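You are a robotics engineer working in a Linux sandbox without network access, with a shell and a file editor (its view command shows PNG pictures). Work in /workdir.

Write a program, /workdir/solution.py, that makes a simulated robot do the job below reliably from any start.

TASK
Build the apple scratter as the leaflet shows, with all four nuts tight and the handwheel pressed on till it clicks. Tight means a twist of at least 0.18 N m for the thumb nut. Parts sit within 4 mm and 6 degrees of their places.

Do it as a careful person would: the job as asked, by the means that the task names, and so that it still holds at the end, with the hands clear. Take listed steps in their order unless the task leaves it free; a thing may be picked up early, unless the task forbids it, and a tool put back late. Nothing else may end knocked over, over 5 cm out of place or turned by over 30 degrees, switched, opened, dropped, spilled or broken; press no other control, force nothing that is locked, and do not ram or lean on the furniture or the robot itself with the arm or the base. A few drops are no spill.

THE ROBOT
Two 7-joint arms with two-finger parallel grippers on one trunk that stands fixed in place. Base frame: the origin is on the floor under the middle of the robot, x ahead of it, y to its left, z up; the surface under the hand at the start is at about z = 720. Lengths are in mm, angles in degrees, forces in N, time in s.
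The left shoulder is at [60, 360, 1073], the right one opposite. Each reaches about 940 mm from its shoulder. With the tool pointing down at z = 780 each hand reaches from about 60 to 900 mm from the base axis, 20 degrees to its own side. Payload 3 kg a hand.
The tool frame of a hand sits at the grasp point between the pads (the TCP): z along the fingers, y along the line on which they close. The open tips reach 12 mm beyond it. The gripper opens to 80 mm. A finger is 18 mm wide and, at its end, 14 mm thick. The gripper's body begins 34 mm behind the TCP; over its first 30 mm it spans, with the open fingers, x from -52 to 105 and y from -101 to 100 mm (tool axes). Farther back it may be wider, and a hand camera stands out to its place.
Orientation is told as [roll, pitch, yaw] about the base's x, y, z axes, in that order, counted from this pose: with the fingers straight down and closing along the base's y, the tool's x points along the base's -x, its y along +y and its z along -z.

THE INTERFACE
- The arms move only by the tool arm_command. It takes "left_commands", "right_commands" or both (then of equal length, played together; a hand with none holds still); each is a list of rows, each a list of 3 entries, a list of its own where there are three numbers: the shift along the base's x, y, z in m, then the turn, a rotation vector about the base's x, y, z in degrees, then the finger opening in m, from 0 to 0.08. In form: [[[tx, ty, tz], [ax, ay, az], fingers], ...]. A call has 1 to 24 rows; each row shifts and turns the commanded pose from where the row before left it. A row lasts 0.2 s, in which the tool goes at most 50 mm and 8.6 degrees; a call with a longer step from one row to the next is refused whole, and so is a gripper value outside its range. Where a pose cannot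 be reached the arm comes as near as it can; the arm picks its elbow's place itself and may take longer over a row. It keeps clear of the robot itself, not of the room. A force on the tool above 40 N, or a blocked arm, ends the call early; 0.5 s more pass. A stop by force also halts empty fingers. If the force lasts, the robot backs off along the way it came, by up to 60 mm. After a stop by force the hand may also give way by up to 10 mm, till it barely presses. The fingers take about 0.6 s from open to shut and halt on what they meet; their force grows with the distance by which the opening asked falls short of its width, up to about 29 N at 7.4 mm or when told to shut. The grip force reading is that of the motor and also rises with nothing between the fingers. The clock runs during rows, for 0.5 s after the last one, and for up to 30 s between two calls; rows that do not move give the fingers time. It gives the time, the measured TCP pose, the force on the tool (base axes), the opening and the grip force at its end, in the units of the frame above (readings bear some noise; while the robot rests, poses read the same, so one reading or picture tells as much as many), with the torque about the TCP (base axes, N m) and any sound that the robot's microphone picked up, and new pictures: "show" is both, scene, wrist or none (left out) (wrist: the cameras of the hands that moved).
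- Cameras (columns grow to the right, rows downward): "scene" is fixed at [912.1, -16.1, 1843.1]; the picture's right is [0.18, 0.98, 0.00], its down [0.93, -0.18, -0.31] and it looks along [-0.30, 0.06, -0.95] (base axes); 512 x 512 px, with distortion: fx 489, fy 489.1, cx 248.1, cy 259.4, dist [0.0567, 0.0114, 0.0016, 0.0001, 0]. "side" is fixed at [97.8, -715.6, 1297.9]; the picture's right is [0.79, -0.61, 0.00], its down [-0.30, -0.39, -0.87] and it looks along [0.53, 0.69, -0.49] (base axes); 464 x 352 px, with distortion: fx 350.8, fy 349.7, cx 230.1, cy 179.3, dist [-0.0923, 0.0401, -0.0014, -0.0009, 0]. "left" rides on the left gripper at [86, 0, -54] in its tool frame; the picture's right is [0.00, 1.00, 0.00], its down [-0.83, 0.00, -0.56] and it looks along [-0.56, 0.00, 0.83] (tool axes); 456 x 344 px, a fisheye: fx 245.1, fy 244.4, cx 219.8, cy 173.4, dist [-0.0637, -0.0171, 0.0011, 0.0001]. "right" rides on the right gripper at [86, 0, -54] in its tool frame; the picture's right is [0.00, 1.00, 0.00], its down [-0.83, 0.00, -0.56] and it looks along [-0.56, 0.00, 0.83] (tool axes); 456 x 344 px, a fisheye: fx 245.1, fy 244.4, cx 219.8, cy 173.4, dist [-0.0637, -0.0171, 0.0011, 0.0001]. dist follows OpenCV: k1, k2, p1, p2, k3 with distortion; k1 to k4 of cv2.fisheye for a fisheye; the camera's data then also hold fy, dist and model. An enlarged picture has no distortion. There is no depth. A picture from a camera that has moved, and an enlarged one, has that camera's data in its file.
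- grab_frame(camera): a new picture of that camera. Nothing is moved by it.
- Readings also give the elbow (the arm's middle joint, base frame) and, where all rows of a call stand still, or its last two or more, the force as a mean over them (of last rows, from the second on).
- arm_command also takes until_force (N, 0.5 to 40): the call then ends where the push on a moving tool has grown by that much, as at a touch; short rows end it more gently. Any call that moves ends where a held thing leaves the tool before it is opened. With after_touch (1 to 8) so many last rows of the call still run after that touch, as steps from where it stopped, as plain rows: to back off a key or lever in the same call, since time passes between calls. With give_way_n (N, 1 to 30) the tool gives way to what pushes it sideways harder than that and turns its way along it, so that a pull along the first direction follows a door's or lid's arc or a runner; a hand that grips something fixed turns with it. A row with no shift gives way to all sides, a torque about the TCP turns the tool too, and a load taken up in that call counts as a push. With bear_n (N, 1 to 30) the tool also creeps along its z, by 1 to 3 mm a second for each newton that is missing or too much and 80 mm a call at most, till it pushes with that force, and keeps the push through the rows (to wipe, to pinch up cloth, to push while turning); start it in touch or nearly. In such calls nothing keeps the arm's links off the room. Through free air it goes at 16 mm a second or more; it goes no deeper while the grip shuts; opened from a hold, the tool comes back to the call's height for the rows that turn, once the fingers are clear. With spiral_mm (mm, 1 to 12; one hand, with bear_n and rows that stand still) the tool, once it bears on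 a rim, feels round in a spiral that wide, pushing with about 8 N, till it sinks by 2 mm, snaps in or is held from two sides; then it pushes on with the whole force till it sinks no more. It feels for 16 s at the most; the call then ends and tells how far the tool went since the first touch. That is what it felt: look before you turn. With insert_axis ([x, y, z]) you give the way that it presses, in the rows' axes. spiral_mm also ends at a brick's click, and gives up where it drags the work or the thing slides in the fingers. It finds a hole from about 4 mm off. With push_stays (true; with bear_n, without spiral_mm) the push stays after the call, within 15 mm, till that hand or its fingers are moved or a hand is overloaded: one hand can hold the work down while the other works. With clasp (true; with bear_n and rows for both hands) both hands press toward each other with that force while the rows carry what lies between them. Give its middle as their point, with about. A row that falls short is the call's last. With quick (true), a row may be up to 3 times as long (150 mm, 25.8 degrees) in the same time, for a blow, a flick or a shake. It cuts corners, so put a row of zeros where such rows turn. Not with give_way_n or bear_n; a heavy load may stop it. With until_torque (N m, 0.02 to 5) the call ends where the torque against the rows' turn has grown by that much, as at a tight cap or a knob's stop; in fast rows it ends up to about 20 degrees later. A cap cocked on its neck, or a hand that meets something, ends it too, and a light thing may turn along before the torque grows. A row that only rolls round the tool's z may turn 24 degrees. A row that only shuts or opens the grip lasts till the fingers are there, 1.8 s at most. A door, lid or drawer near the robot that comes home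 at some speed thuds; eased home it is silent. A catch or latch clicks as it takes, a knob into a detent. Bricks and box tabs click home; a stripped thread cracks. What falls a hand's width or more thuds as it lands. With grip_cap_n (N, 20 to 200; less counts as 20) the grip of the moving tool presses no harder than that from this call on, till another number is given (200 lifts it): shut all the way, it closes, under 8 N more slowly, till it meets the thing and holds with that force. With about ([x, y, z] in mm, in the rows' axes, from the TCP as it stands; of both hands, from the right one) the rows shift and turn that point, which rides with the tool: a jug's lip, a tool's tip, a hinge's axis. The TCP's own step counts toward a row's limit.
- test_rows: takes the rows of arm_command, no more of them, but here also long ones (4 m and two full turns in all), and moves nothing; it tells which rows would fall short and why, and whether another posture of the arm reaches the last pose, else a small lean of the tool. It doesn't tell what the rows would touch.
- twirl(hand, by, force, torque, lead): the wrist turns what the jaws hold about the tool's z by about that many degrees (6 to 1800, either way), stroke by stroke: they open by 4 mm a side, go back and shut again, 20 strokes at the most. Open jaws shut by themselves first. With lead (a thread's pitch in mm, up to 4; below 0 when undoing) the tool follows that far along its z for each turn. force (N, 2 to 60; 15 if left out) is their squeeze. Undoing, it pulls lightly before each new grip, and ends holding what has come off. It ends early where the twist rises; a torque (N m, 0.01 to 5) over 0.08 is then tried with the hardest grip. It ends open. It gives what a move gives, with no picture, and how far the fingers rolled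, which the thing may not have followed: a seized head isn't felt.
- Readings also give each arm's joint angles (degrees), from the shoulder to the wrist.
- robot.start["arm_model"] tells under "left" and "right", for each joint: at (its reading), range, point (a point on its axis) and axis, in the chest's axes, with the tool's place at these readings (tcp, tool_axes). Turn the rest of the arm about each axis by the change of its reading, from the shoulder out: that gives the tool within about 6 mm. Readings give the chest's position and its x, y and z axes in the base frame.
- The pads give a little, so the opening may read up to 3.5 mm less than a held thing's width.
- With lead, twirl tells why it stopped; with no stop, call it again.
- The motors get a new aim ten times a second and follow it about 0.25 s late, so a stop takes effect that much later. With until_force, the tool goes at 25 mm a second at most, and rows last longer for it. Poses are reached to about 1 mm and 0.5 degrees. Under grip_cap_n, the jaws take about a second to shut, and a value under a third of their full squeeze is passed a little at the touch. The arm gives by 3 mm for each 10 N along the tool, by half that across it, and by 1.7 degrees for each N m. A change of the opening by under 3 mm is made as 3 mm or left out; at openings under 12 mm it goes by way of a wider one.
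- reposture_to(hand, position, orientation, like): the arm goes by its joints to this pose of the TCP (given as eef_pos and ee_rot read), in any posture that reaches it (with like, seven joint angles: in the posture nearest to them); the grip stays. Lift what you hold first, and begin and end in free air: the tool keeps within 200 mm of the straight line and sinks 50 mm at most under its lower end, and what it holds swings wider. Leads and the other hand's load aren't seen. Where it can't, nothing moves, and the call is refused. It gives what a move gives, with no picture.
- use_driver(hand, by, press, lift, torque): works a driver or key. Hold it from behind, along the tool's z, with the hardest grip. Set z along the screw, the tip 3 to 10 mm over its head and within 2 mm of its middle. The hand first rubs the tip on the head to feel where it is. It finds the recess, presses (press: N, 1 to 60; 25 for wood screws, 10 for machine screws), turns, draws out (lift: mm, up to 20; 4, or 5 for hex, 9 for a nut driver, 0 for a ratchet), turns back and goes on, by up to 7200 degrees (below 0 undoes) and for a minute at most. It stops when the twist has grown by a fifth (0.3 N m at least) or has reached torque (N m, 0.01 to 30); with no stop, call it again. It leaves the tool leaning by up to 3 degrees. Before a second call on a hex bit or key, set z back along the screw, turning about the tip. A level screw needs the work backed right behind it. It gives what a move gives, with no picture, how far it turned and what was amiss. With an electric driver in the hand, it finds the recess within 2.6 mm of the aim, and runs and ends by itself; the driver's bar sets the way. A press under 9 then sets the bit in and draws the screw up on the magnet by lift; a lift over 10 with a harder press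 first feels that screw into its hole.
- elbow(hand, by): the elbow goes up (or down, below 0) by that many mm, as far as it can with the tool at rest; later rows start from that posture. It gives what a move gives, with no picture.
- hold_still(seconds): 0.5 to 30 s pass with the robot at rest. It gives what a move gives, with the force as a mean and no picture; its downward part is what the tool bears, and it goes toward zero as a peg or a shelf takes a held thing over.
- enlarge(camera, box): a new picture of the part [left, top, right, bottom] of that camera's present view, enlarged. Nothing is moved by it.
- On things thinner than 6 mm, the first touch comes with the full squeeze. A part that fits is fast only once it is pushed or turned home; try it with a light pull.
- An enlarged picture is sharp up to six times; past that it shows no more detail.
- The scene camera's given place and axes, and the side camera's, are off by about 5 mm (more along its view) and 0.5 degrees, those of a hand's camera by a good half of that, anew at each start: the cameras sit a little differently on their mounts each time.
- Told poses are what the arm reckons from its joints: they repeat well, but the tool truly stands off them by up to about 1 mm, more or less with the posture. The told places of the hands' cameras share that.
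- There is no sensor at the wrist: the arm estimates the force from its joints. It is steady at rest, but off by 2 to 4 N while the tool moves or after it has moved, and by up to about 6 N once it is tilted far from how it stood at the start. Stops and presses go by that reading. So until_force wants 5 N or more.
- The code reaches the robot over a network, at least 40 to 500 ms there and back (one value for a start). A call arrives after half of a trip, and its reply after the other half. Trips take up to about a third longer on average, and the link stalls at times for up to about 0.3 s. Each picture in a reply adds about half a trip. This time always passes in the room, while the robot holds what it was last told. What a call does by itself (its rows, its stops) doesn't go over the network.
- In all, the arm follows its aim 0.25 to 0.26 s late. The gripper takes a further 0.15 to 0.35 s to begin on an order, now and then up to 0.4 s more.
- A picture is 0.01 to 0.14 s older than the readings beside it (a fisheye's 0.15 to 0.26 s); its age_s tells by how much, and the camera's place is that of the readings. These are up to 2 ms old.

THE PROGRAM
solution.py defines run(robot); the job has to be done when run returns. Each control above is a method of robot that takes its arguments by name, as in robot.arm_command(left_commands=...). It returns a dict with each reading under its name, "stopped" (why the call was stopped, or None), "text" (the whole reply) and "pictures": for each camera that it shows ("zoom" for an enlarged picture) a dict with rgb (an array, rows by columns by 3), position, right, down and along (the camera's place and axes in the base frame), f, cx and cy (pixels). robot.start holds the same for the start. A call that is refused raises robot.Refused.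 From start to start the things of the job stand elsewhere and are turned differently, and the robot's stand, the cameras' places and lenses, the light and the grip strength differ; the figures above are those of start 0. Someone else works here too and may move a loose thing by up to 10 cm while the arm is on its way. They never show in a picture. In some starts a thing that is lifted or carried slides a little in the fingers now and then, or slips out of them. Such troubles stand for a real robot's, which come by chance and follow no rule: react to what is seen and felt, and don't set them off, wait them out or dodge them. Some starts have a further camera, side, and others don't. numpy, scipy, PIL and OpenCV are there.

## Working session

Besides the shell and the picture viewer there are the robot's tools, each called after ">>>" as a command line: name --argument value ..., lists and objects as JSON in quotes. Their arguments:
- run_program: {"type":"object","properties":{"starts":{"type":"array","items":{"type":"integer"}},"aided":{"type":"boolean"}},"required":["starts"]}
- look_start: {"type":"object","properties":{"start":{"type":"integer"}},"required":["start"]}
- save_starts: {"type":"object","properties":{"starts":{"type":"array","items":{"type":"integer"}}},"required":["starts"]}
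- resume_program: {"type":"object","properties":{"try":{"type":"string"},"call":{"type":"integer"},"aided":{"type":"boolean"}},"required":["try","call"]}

Start 0 reads:
time_s: 0.0
left_eef_pos: [536.5, 208.3, 997.3]
left_ee_rot: [0.0, 0.0, 0.0]
left_force: [0.0, 0.0, 0.0]
left_ft_torque: [0.0, 0.0, 0.0]
left_finger_gap: 80.0
left_grip_force: 0.0
left_joint angles: [11.9, -2.7, 5.7, 133.5, 0.4, 49.2, 17.4]
left_elbow: [124.0, 337.9, 1393.0]
right_eef_pos: [626.4, -214.8, 1024.5]
right_ee_rot: [0.1, 0.0, 0.0]
right_force: [0.0, 0.0, 0.0]
right_ft_torque: [0.0, 0.0, 0.0]
right_finger_gap: 80.0
right_grip_force: 0.1
right_joint angles: [9.7, 8.9, 4.9, 114.3, -0.8, 56.8, 14.9]
right_elbow: [187.0, -330.9, 1372.0]
chest position: [0.2, 0.0, 1073.0]
chest axes: [[1.0, 0.0, 0.0], [0.0, 1.0, 0.0], [0.0, 0.0, 1.0]]
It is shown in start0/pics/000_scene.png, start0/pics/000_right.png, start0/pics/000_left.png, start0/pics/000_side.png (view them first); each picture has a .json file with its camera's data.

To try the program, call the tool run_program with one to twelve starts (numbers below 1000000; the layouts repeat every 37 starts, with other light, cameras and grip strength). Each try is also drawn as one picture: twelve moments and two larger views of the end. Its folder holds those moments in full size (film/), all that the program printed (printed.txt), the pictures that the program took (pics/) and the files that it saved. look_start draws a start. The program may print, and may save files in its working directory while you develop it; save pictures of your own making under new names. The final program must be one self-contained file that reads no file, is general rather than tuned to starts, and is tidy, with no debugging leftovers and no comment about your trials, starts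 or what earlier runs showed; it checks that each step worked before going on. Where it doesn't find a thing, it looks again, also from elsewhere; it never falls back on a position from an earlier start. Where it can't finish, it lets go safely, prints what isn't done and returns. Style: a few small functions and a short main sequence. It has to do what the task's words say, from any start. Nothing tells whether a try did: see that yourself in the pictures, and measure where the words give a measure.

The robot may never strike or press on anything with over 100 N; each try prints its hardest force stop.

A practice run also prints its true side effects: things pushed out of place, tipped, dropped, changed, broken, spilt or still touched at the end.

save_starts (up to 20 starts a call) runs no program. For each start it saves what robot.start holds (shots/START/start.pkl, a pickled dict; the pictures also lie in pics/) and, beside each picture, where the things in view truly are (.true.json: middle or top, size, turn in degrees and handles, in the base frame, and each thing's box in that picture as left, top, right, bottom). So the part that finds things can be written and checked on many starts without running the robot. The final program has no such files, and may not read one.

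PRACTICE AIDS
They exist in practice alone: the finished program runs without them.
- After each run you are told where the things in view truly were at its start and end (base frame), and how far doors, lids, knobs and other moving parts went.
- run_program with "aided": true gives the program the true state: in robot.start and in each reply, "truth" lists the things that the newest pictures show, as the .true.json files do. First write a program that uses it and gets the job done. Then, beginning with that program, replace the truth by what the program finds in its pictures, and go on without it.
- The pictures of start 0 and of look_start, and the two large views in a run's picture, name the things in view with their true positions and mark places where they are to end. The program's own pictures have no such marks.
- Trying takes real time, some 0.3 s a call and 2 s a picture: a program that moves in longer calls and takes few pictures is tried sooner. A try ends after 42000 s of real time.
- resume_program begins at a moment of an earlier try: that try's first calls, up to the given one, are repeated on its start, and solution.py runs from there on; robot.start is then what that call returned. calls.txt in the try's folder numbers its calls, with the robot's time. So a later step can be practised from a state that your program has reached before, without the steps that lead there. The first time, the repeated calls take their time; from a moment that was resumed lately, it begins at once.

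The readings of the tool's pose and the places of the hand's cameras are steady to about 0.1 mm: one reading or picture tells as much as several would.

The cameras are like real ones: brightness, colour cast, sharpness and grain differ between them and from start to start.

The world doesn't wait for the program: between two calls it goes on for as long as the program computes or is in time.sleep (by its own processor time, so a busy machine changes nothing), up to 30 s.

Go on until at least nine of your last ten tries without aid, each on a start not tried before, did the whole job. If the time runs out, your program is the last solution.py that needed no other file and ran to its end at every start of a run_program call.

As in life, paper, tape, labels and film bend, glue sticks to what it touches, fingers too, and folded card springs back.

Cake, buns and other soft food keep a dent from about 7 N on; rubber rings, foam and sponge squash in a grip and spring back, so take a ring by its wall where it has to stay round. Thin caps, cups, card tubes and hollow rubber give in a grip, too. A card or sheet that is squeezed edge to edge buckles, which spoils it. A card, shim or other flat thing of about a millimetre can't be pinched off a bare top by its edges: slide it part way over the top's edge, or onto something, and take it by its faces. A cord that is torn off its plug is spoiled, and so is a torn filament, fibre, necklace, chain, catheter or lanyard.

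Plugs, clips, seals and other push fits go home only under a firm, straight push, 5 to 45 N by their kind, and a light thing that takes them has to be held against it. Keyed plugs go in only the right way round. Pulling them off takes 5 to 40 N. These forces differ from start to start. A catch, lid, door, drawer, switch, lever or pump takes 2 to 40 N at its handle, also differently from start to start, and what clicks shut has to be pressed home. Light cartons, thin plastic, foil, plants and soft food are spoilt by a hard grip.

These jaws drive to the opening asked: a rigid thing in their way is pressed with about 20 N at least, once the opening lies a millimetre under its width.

```bash
cd /workdir; ls -laR . | head -60; cat start0/pics/*.json | head -200; nproc; free -g; python3 -c "import cv2, scipy, numpy; print(cv2.__version__, scipy.__version__, numpy.__version__)"; pip list 2>/dev/null
```

```text
.:
total 16
drwxr-xr-x  4 agent agent 4096 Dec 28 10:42 .
drwxr-xr-x 22 root  root  4096 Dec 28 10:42 ..
drwxr-xr-x  2 agent agent 4096 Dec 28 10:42 pics
drwxr-xr-x  3 agent agent 4096 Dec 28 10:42 start0

./pics:
total 8
drwxr-xr-x 2 agent agent 4096 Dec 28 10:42 .
drwxr-xr-x 4 agent agent 4096 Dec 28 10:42 ..

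./start0:
total 12
drwxr-xr-x 3 agent agent 4096 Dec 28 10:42 .
drwxr-xr-x 4 agent agent 4096 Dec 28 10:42 ..
drwxr-xr-x 2 agent agent 4096 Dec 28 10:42 pics

./start0/pics:
total 1072
drwxr-xr-x 2 agent agent   4096 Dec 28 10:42 .
drwxr-xr-x 3 agent agent   4096 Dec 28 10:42 ..
-rw-r--r-- 1 agent agent    271 Jan  1  1970 000_left.json
-rw-r--r-- 1 agent agent 222916 Jan  1  1970 000_left.png
-rw-r--r-- 1 agent agent    264 Jan  1  1970 000_right.json
-rw-r--r-- 1 agent agent 225730 Jan  1  1970 000_right.png
-rw-r--r-- 1 agent agent    271 Jan  1  1970 000_scene.json
-rw-r--r-- 1 agent agent 355844 Jan  1  1970 000_scene.png
-rw-r--r-- 1 agent agent    275 Jan  1  1970 000_side.json
-rw-r--r-- 1 agent agent 260062 Jan  1  1970 000_side.png
{"position": [450.9, 208.7, 1051.9], "right": [-0.0003, 1.0, -0.0014], "down": [0.8268, 0.001, 0.5625], "along": [0.5625, -0.0011, -0.8268], "f": 245.1, "cx": 219.8, "cy": 173.4, "fy": 244.4, "dist": [-0.0637, -0.0171, 0.0011, 0.0001], "model": "fisheye", "age_s": 0.244}{"position": [540.6, -216.2, 1079.0], "right": [0.0001, 1.0, 0.0], "down": [0.8269, -0.0001, 0.5624], "along": [0.5624, 0.0, -0.8269], "f": 245.1, "cx": 219.8, "cy": 173.4, "fy": 244.4, "dist": [-0.0637, -0.0171, 0.0011, 0.0001], "model": "fisheye", "age_s": 0.24}{"position": [912.1, -16.1, 1843.1], "right": [0.1844, 0.9828, 0.0], "down": [0.9344, -0.1753, -0.3102], "along": [-0.3049, 0.0572, -0.9507], "f": 489.0, "cx": 248.1, "cy": 259.4, "fy": 489.1, "dist": [0.0567, 0.0114, 0.0016, 0.0001, 0], "model": "radial", "age_s": 0.04}{"position": [97.8, -715.6, 1297.9], "right": [0.7943, -0.6076, 0.0], "down": [-0.3005, -0.3929, -0.8691], "along": [0.528, 0.6903, -0.4946], "f": 350.8, "cx": 230.1, "cy": 179.3, "fy": 349.7, "dist": [-0.0923, 0.0401, -0.0014, -0.0009, 0], "model":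 "radial", "age_s": 0.051}2
               total        used        free      shared  buff/cache   available
Mem:               3           0           3           0           0           3
Swap:              0           0           0
4.12.0 1.16.1 2.3.5
```

View /workdir/start0/pics/000_scene.png

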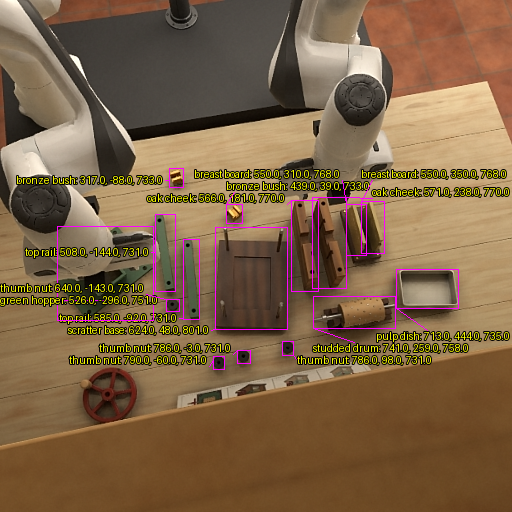

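View /workdir/start0/pics/000_right.png

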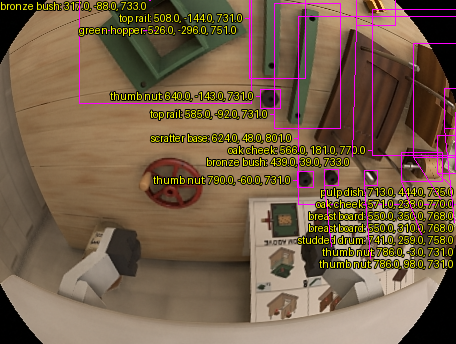

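View /workdir/start0/pics/000_left.png

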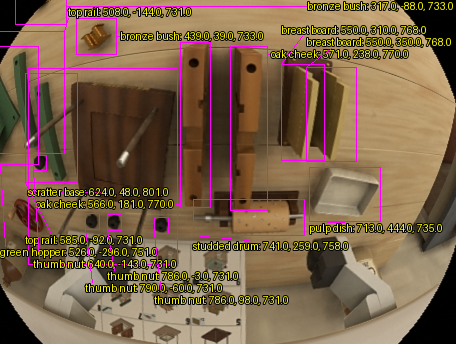

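View /workdir/start0/pics/000_side.png

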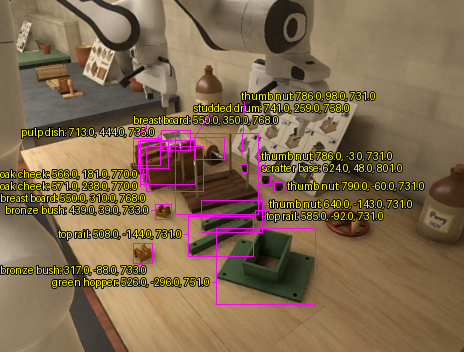

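>>> save_starts --starts '[0,1,2,3,4,5,6,7,8,9,10,11,12,13,14,15,16,17,18,19]'

```text
shots/0: start.pkl, pics/000_scene.true.json, pics/000_right.true.json, pics/000_left.true.json, pics/000_side.true.json
shots/1: start.pkl, pics/000_scene.true.json, pics/000_right.true.json, pics/000_left.true.json, pics/000_side.true.json
shots/2: start.pkl, pics/000_scene.true.json, pics/000_right.true.json, pics/000_left.true.json, pics/000_side.true.json
shots/3: start.pkl, pics/000_scene.true.json, pics/000_right.true.json, pics/000_left.true.json, pics/000_side.true.json
shots/4: start.pkl, pics/000_scene.true.json, pics/000_right.true.json, pics/000_left.true.json, pics/000_side.true.json
shots/5: start.pkl, pics/000_scene.true.json, pics/000_right.true.json, pics/000_left.true.json, pics/000_side.true.json
shots/6: start.pkl, pics/000_scene.true.json, pics/000_right.true.json, pics/000_left.true.json, pics/000_side.true.json
shots/7: start.pkl, pics/000_scene.true.json, pics/000_right.true.json, pics/000_left.true.json, pics/000_side.true.json
shots/8: start.pkl, pics/000_scene.true.json, pics/000_right.true.json, pics/000_left.true.json, pics/000_side.true.json
shots/9: start.pkl, pics/000_scene.true.json, pics/000_right.true.json, pics/000_left.true.json, pics/000_side.true.json
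shots/10: start.pkl, pics/000_scene.true.json, pics/000_right.true.json, pics/000_left.true.json, pics/000_side.true.json
shots/11: start.pkl, pics/000_scene.true.json, pics/000_right.true.json, pics/000_left.true.json, pics/000_side.true.json
shots/12: start.pkl, pics/000_scene.true.json, pics/000_right.true.json, pics/000_left.true.json, pics/000_side.true.json
shots/13: start.pkl, pics/000_scene.true.json, pics/000_right.true.json, pics/000_left.true.json, pics/000_side.true.json
shots/14: start.pkl, pics/000_scene.true.json, pics/000_right.true.json, pics/000_left.true.json, pics/000_side.true.json
shots/15: start.pkl, pics/000_scene.true.json, pics/000_right.true.json, pics/000_left.true.json, pics/000_side.true.json
shots/16: start.pkl, pics/000_scene.true.json, pics/000_right.true.json, pics/000_left.true.json, pics/000_side.true.json
shots/17: start.pkl, pics/000_scene.true.json, pics/000_right.true.json, pics/000_left.true.json, pics/000_side.true.json
shots/18: start.pkl, pics/000_scene.true.json, pics/000_right.true.json, pics/000_left.true.json, pics/000_side.true.json
shots/19: start.pkl, pics/000_scene.true.json, pics/000_right.true.json, pics/000_left.true.json, pics/000_side.true.json
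```

```bash
cd /workdir; ls shots shots/0 shots/0/pics; cat shots/0/pics/*scene*.true.json
```

```text
shots:
0
1
10
11
12
13
14
15
16
17
18
19
2
3
4
5
6
7
8
9

shots/0:
pics
start.pkl

shots/0/pics:
000_left.json
000_left.png
000_left.true.json
000_right.json
000_right.png
000_right.true.json
000_scene.json
000_scene.png
000_scene.true.json
000_side.json
000_side.png
000_side.true.json
{"time_s": 0.0, "things": [{"name": "scratter base", "centre": [624.0, 48.0, 801.0], "size": [164.0, 210.0, 161.0], "yaw": -102.0, "tilt": 0, "foot_top_z": [720.0, 881.0], "box": [215, 227, 287, 329]}, {"name": "pulp dish", "centre": [713.0, 444.0, 735.0], "size": [85.0, 125.0, 30.0], "yaw": 170.0, "tilt": 0, "foot_top_z": [720.0, 750.0], "box": [396, 269, 458, 308]}, {"name": "oak cheek", "centre": [566.0, 181.0, 770.0], "size": [20.0, 190.0, 100.0], "yaw": -93.0, "tilt": 0, "foot_top_z": [720.0, 820.0], "box": [291, 200, 318, 291]}, {"name": "top rail", "centre": [585.0, -92.0, 731.0], "size": [20.0, 190.0, 22.0], "yaw": -94.0, "tilt": 0, "foot_top_z": [720.0, 742.0], "box": [183, 239, 199, 319]}, {"name": "bronze bush", "centre": [439.0, 39.0, 733.0], "size": [26.0, 32.0, 26.0], "yaw": -150.0, "tilt": 0, "foot_top_z": [720.0, 746.0], "box": [226, 204, 242, 223]}, {"name": "oak cheek", "centre": [571.0, 238.0, 770.0], "size": [20.0, 190.0, 100.0], "yaw": 90.0, "tilt": 0, "foot_top_z": [720.0, 820.0], "box": [312, 197, 346, 288]}, {"name": "top rail", "centre": [508.0, -144.0, 731.0], "size": [20.0, 190.0, 22.0], "yaw": -90.0, "tilt": 0, "foot_top_z": [720.0, 742.0], "box": [155, 214, 175, 291]}, {"name": "bronze bush", "centre": [317.0, -88.0, 733.0], "size": [26.0, 32.0, 26.0], "yaw": -82.0, "tilt": 0, "foot_top_z": [720.0, 746.0], "box": [169, 168, 183, 187]}, {"name": "breast board",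 "centre": [550.0, 350.0, 768.0], "size": [107.0, 8.0, 80.0], "yaw": 0.0, "tilt": 0, "foot_top_z": [728.0, 808.0], "box": [361, 201, 384, 253]}, {"name": "breast board", "centre": [550.0, 310.0, 768.0], "size": [107.0, 8.0, 80.0], "yaw": 0.0, "tilt": 0, "foot_top_z": [728.0, 808.0], "box": [346, 204, 366, 255]}, {"name": "studded drum", "centre": [741.0, 259.0, 758.0], "size": [57.0, 57.0, 188.0], "yaw": 180.0, "tilt": 90, "foot_top_z": [724.0, 791.0], "box": [313, 296, 395, 328]}, {"name": "green hopper", "centre": [526.0, -296.0, 751.0], "size": [142.0, 190.0, 62.0], "yaw": 30.0, "tilt": 0, "foot_top_z": [720.0, 782.0], "box": [57, 226, 153, 320]}, {"name": "thumb nut", "centre": [640.0, -143.0, 731.0], "size": [28.0, 28.0, 22.0], "yaw": 31.0, "tilt": 0, "foot_top_z": [720.0, 742.0], "box": [166, 299, 179, 311]}, {"name": "thumb nut", "centre": [786.0, -3.0, 731.0], "size": [28.0, 28.0, 22.0], "yaw": -24.0, "tilt": 0, "foot_top_z": [720.0, 742.0], "box": [237, 350, 250, 363]}, {"name": "thumb nut", "centre": [790.0, -60.0, 731.0], "size": [28.0, 28.0, 22.0], "yaw": -126.0, "tilt": 0, "foot_top_z": [720.0, 742.0], "box": [213, 356, 224, 369]}, {"name": "thumb nut", "centre": [786.0, 98.0, 731.0], "size": [28.0, 28.0, 22.0], "yaw": -17.0, "tilt": 0, "foot_top_z": [720.0, 742.0], "box": [282, 341, 293, 355]}]}
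```

```bash
cd /workdir; python3 -c "
import pickle, json
s=pickle.load(open('shots/0/start.pkl','rb'))
for k,v in s.items():
    if k=='pictures':
        for c,p in v.items(): print(c,{a:(b if a!='rgb' else b.shape) for a,b in p.items()})
    else: print(k,':',v)
"
python3 - <<'E'
import cv2, numpy as np
for cam in ['scene']:
  for b in range(0,20,6):
    ims=[cv2.imread(f'/workdir/shots/{i}/pics/000_{cam}.png') for i in range(b,min(b+6,20))]
    ims=[cv2.resize(i,(512,512)) for i in ims]
    while len(ims)<6: ims.append(np.zeros_like(ims[0]))
    cv2.imwrite(f'/tmp/m_{cam}_{b}.png',np.vstack([np.hstack(ims[:3]),np.hstack(ims[3:])]))
E
```

```text
stopped : None
text : time_s: 0.0
left_eef_pos: [536.5, 208.3, 997.3]
left_ee_rot: [0.0, 0.0, 0.0]
left_force: [0.0, 0.0, 0.0]
left_ft_torque: [0.0, 0.0, 0.0]
left_finger_gap: 80.0
left_grip_force: 0.0
left_joint angles: [11.9, -2.7, 5.7, 133.5, 0.4, 49.2, 17.4]
left_elbow: [124.0, 337.9, 1393.0]
right_eef_pos: [626.4, -214.8, 1024.5]
right_ee_rot: [0.1, 0.0, 0.0]
right_force: [0.0, 0.0, 0.0]
right_ft_torque: [0.0, 0.0, 0.0]
right_finger_gap: 80.0
right_grip_force: 0.1
right_joint angles: [9.7, 8.9, 4.9, 114.3, -0.8, 56.8, 14.9]
right_elbow: [187.0, -330.9, 1372.0]
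chest position: [0.2, 0.0, 1073.0]
chest axes: [[1.0, 0.0, 0.0], [0.0, 1.0, 0.0], [0.0, 0.0, 1.0]]
time_s : 0.0
left_eef_pos : [536.5, 208.3, 997.3]
left_ee_rot : [0.0, 0.0, 0.0]
left_force : [0.0, 0.0, 0.0]
left_ft_torque : [0.0, 0.0, 0.0]
left_finger_gap : 80.0
left_grip_force : 0.0
left_joint angles : [11.9, -2.7, 5.7, 133.5, 0.4, 49.2, 17.4]
left_elbow : [124.0, 337.9, 1393.0]
right_eef_pos : [626.4, -214.8, 1024.5]
right_ee_rot : [0.1, 0.0, 0.0]
right_force : [0.0, 0.0, 0.0]
right_ft_torque : [0.0, 0.0, 0.0]
right_finger_gap : 80.0
right_grip_force : 0.1
right_joint angles : [9.7, 8.9, 4.9, 114.3, -0.8, 56.8, 14.9]
right_elbow : [187.0, -330.9, 1372.0]
chest position : [0.2, 0.0, 1073.0]
chest axes : [[1.0, 0.0, 0.0], [0.0, 1.0, 0.0], [0.0, 0.0, 1.0]]
scene {'position': array([ 912.1,  -16.1, 1843.1]), 'right': array([0.1844, 0.9828, 0.    ]), 'down': array([ 0.9344, -0.1753, -0.3102]), 'along': array([-0.3049,  0.0572, -0.9507]), 'f': 489.0, 'cx': 248.1, 'cy': 259.4, 'fy': 489.1, 'dist': array([0.0567, 0.0114, 0.0016, 0.0001, 0.    ]), 'model': 'radial', 'age_s': 0.04, 'rgb': (512, 512, 3)}
right {'position': array([ 540.6, -216.2, 1079. ]), 'right': array([1.e-04, 1.e+00, 0.e+00]), 'down': array([ 8.269e-01, -1.000e-04,  5.624e-01]), 'along': array([ 0.5624,  0.    , -0.8269]), 'f': 245.1, 'cx': 219.8, 'cy': 173.4, 'fy': 244.4, 'dist': array([-0.0637, -0.0171,  0.0011,  0.0001]), 'model': 'fisheye', 'age_s': 0.24, 'rgb': (344, 456, 3)}
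left {'position': array([ 450.9,  208.7, 1051.9]), 'right': array([-3.0e-04,  1.0e+00, -1.4e-03]), 'down': array([0.8268, 0.001 , 0.5625]), 'along': array([ 0.5625, -0.0011, -0.8268]), 'f': 245.1, 'cx': 219.8, 'cy': 173.4, 'fy': 244.4, 'dist': array([-0.0637, -0.0171,  0.0011,  0.0001]), 'model': 'fisheye', 'age_s': 0.244, 'rgb': (344, 456, 3)}
side {'position': array([  97.8, -715.6, 1297.9]), 'right': array([ 0.7943, -0.6076,  0.    ]), 'down': array([-0.3005, -0.3929, -0.8691]), 'along': array([ 0.528 ,  0.6903, -0.4946]), 'f': 350.8, 'cx': 230.1, 'cy': 179.3, 'fy': 349.7, 'dist': array([-0.0923,  0.0401, -0.0014, -0.0009,  0.    ]), 'model': 'radial', 'age_s': 0.051, 'rgb': (352, 464, 3)}
arm_model : {'left': {'at': [11.91, -2.72, 5.71, 133.47, 0.35, 49.22, 17.4], 'range': [[-164.0, 164.0], [-99.0, 99.0], [-164.0, 164.0], [6.0, 174.0], [-164.0, 164.0], [-33.0, 179.0], [-209.0, 119.0]], 'point': [[60.0, 360.0, 0.0], [60.0, 360.0, 0.0], [45.3, 363.1, 315.6], [123.9, 338.1, 319.5], [452.7, 234.7, 131.3], [452.7, 234.7, 131.3], [536.7, 208.4, 24.3]], 'axis': [[0.0, 0.0, -1.0], [0.2064, 0.9785, 0.0], [0.0464, -0.0098, -0.9989], [0.3026, 0.9531, 0.0047], [-0.7228, 0.2262, 0.653], [0.2987, 0.9543, 0.0], [-0.0002, 0.0, 1.0]], 'slides': [False, False, False, False, False, False, False], 'tcp': [536.7, 208.4, -75.7], 'tool_axes': [[-1.0, -0.0003, -0.0002], [-0.0003, 1.0, 0.0], [0.0002, 0.0, -1.0]]}, 'right': {'at': [9.67, 8.89, 4.87, 114.33, -0.82, 56.79, 14.95], 'range': [[-164.0, 164.0], [-99.0, 99.0], [-164.0, 164.0], [6.0, 174.0], [-164.0, 164.0], [-33.0, 179.0], [-209.0, 119.0]], 'point': [[60.0, -360.0, 0.0], [60.0, -360.0, 0.0], [108.2, -351.8, 312.2], [187.0, -331.2, 299.5], [541.4, -237.8, 158.3], [541.4, -237.8, 158.3], [626.5, -215.0, 51.4]], 'axis': [[0.0, 0.0, 1.0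], [-0.168, 0.9858, 0.0], [0.1524, 0.026, 0.988], [-0.2501, 0.9681, 0.0131], [0.8084, 0.2163, -0.5474], [-0.2577, 0.9662, 0.0012], [0.0001, 0.0012, -1.0]], 'slides': [False, False, False, False, False, False, False], 'tcp': [626.5, -214.8, -48.6], 'tool_axes': [[-1.0, 0.0002, -0.0001], [0.0002, 1.0, 0.0012], [0.0001, 0.0012, -1.0]]}}
```

View /tmp/m_scene_0.png

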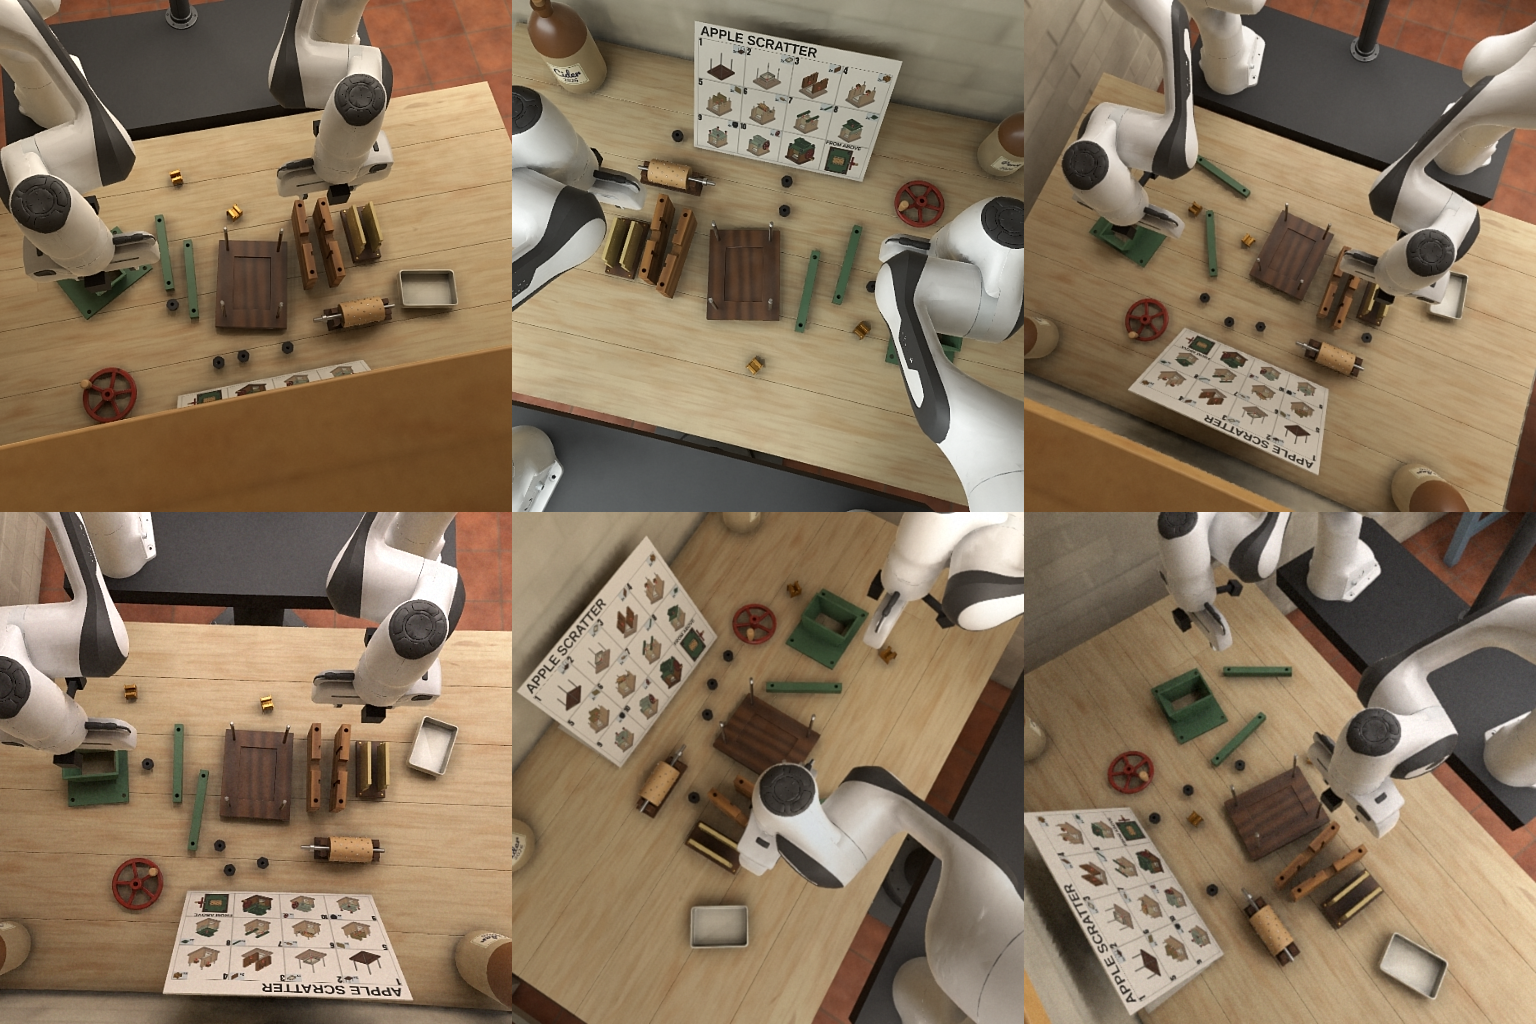

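View /tmp/m_scene_6.png

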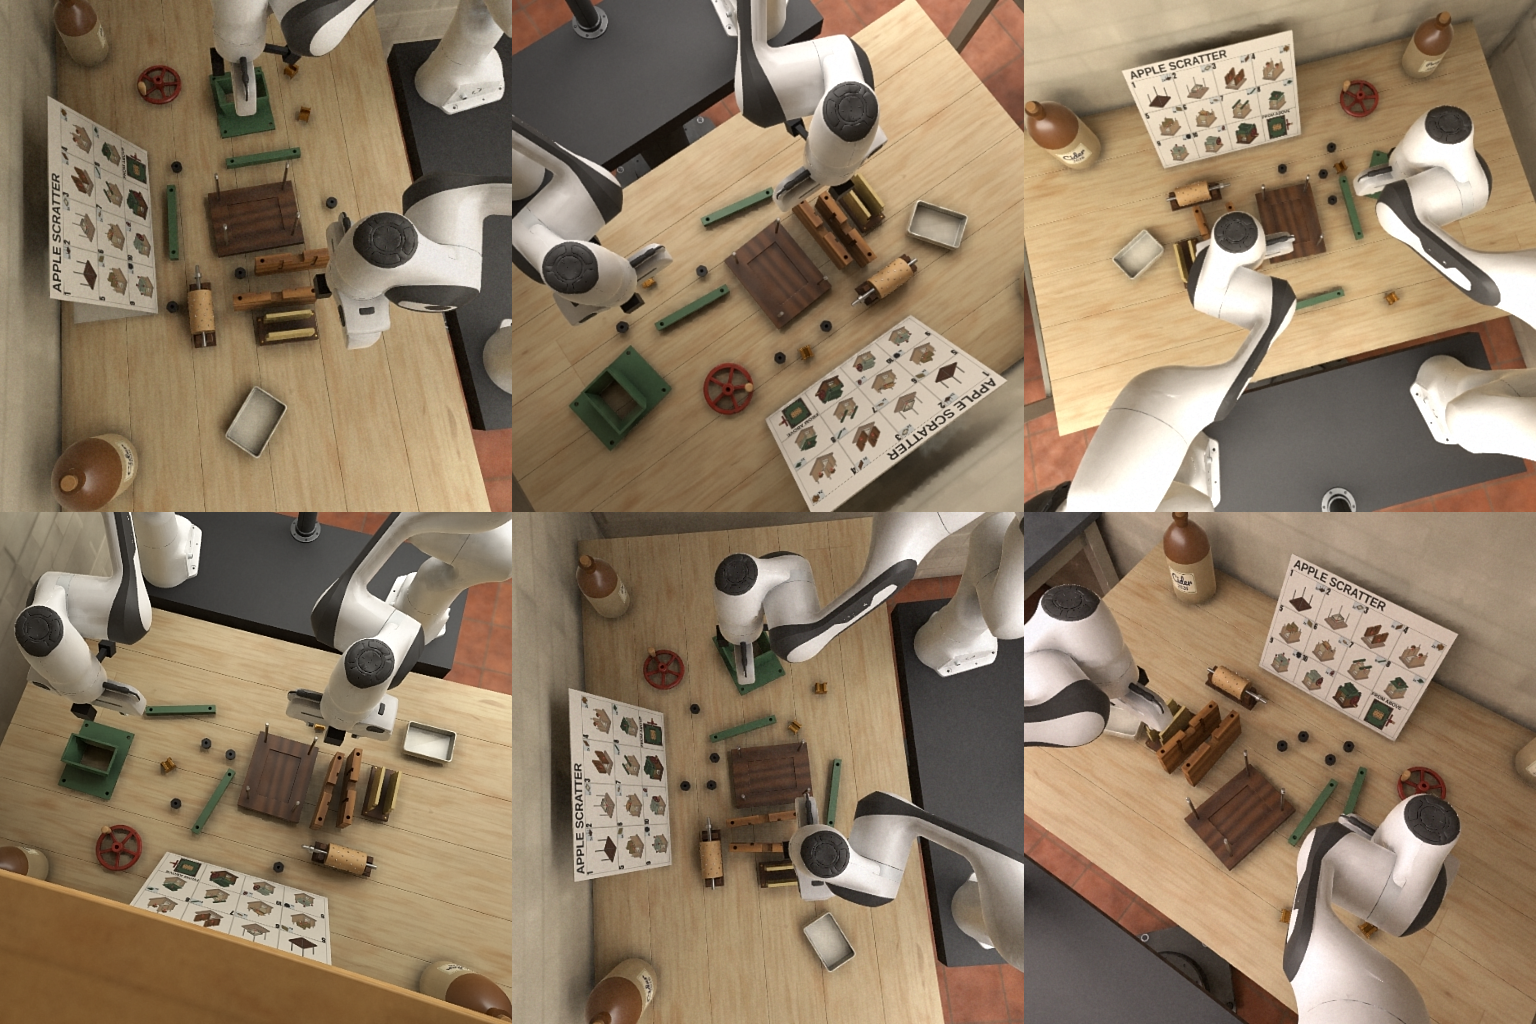

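>>> save_starts --starts '[20,21,22,23,24,25,26,27,28,29,30,31,32,33,34,35,36]'

```text
shots/20: start.pkl, pics/000_scene.true.json, pics/000_right.true.json, pics/000_left.true.json, pics/000_side.true.json
shots/21: start.pkl, pics/000_scene.true.json, pics/000_right.true.json, pics/000_left.true.json, pics/000_side.true.json
shots/22: start.pkl, pics/000_scene.true.json, pics/000_right.true.json, pics/000_left.true.json, pics/000_side.true.json
shots/23: start.pkl, pics/000_scene.true.json, pics/000_right.true.json, pics/000_left.true.json, pics/000_side.true.json
shots/24: start.pkl, pics/000_scene.true.json, pics/000_right.true.json, pics/000_left.true.json, pics/000_side.true.json
shots/25: start.pkl, pics/000_scene.true.json, pics/000_right.true.json, pics/000_left.true.json, pics/000_side.true.json
shots/26: start.pkl, pics/000_scene.true.json, pics/000_right.true.json, pics/000_left.true.json, pics/000_side.true.json
shots/27: start.pkl, pics/000_scene.true.json, pics/000_right.true.json, pics/000_left.true.json, pics/000_side.true.json
shots/28: start.pkl, pics/000_scene.true.json, pics/000_right.true.json, pics/000_left.true.json, pics/000_side.true.json
shots/29: start.pkl, pics/000_scene.true.json, pics/000_right.true.json, pics/000_left.true.json, pics/000_side.true.json
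shots/30: start.pkl, pics/000_scene.true.json, pics/000_right.true.json, pics/000_left.true.json, pics/000_side.true.json
shots/31: start.pkl, pics/000_scene.true.json, pics/000_right.true.json, pics/000_left.true.json, pics/000_side.true.json
shots/32: start.pkl, pics/000_scene.true.json, pics/000_right.true.json, pics/000_left.true.json, pics/000_side.true.json
shots/33: start.pkl, pics/000_scene.true.json, pics/000_right.true.json, pics/000_left.true.json, pics/000_side.true.json
shots/34: start.pkl, pics/000_scene.true.json, pics/000_right.true.json, pics/000_left.true.json, pics/000_side.true.json
shots/35: start.pkl, pics/000_scene.true.json, pics/000_right.true.json, pics/000_left.true.json, pics/000_side.true.json
shots/36: start.pkl, pics/000_scene.true.json, pics/000_right.true.json, pics/000_left.true.json, pics/000_side.true.json
```

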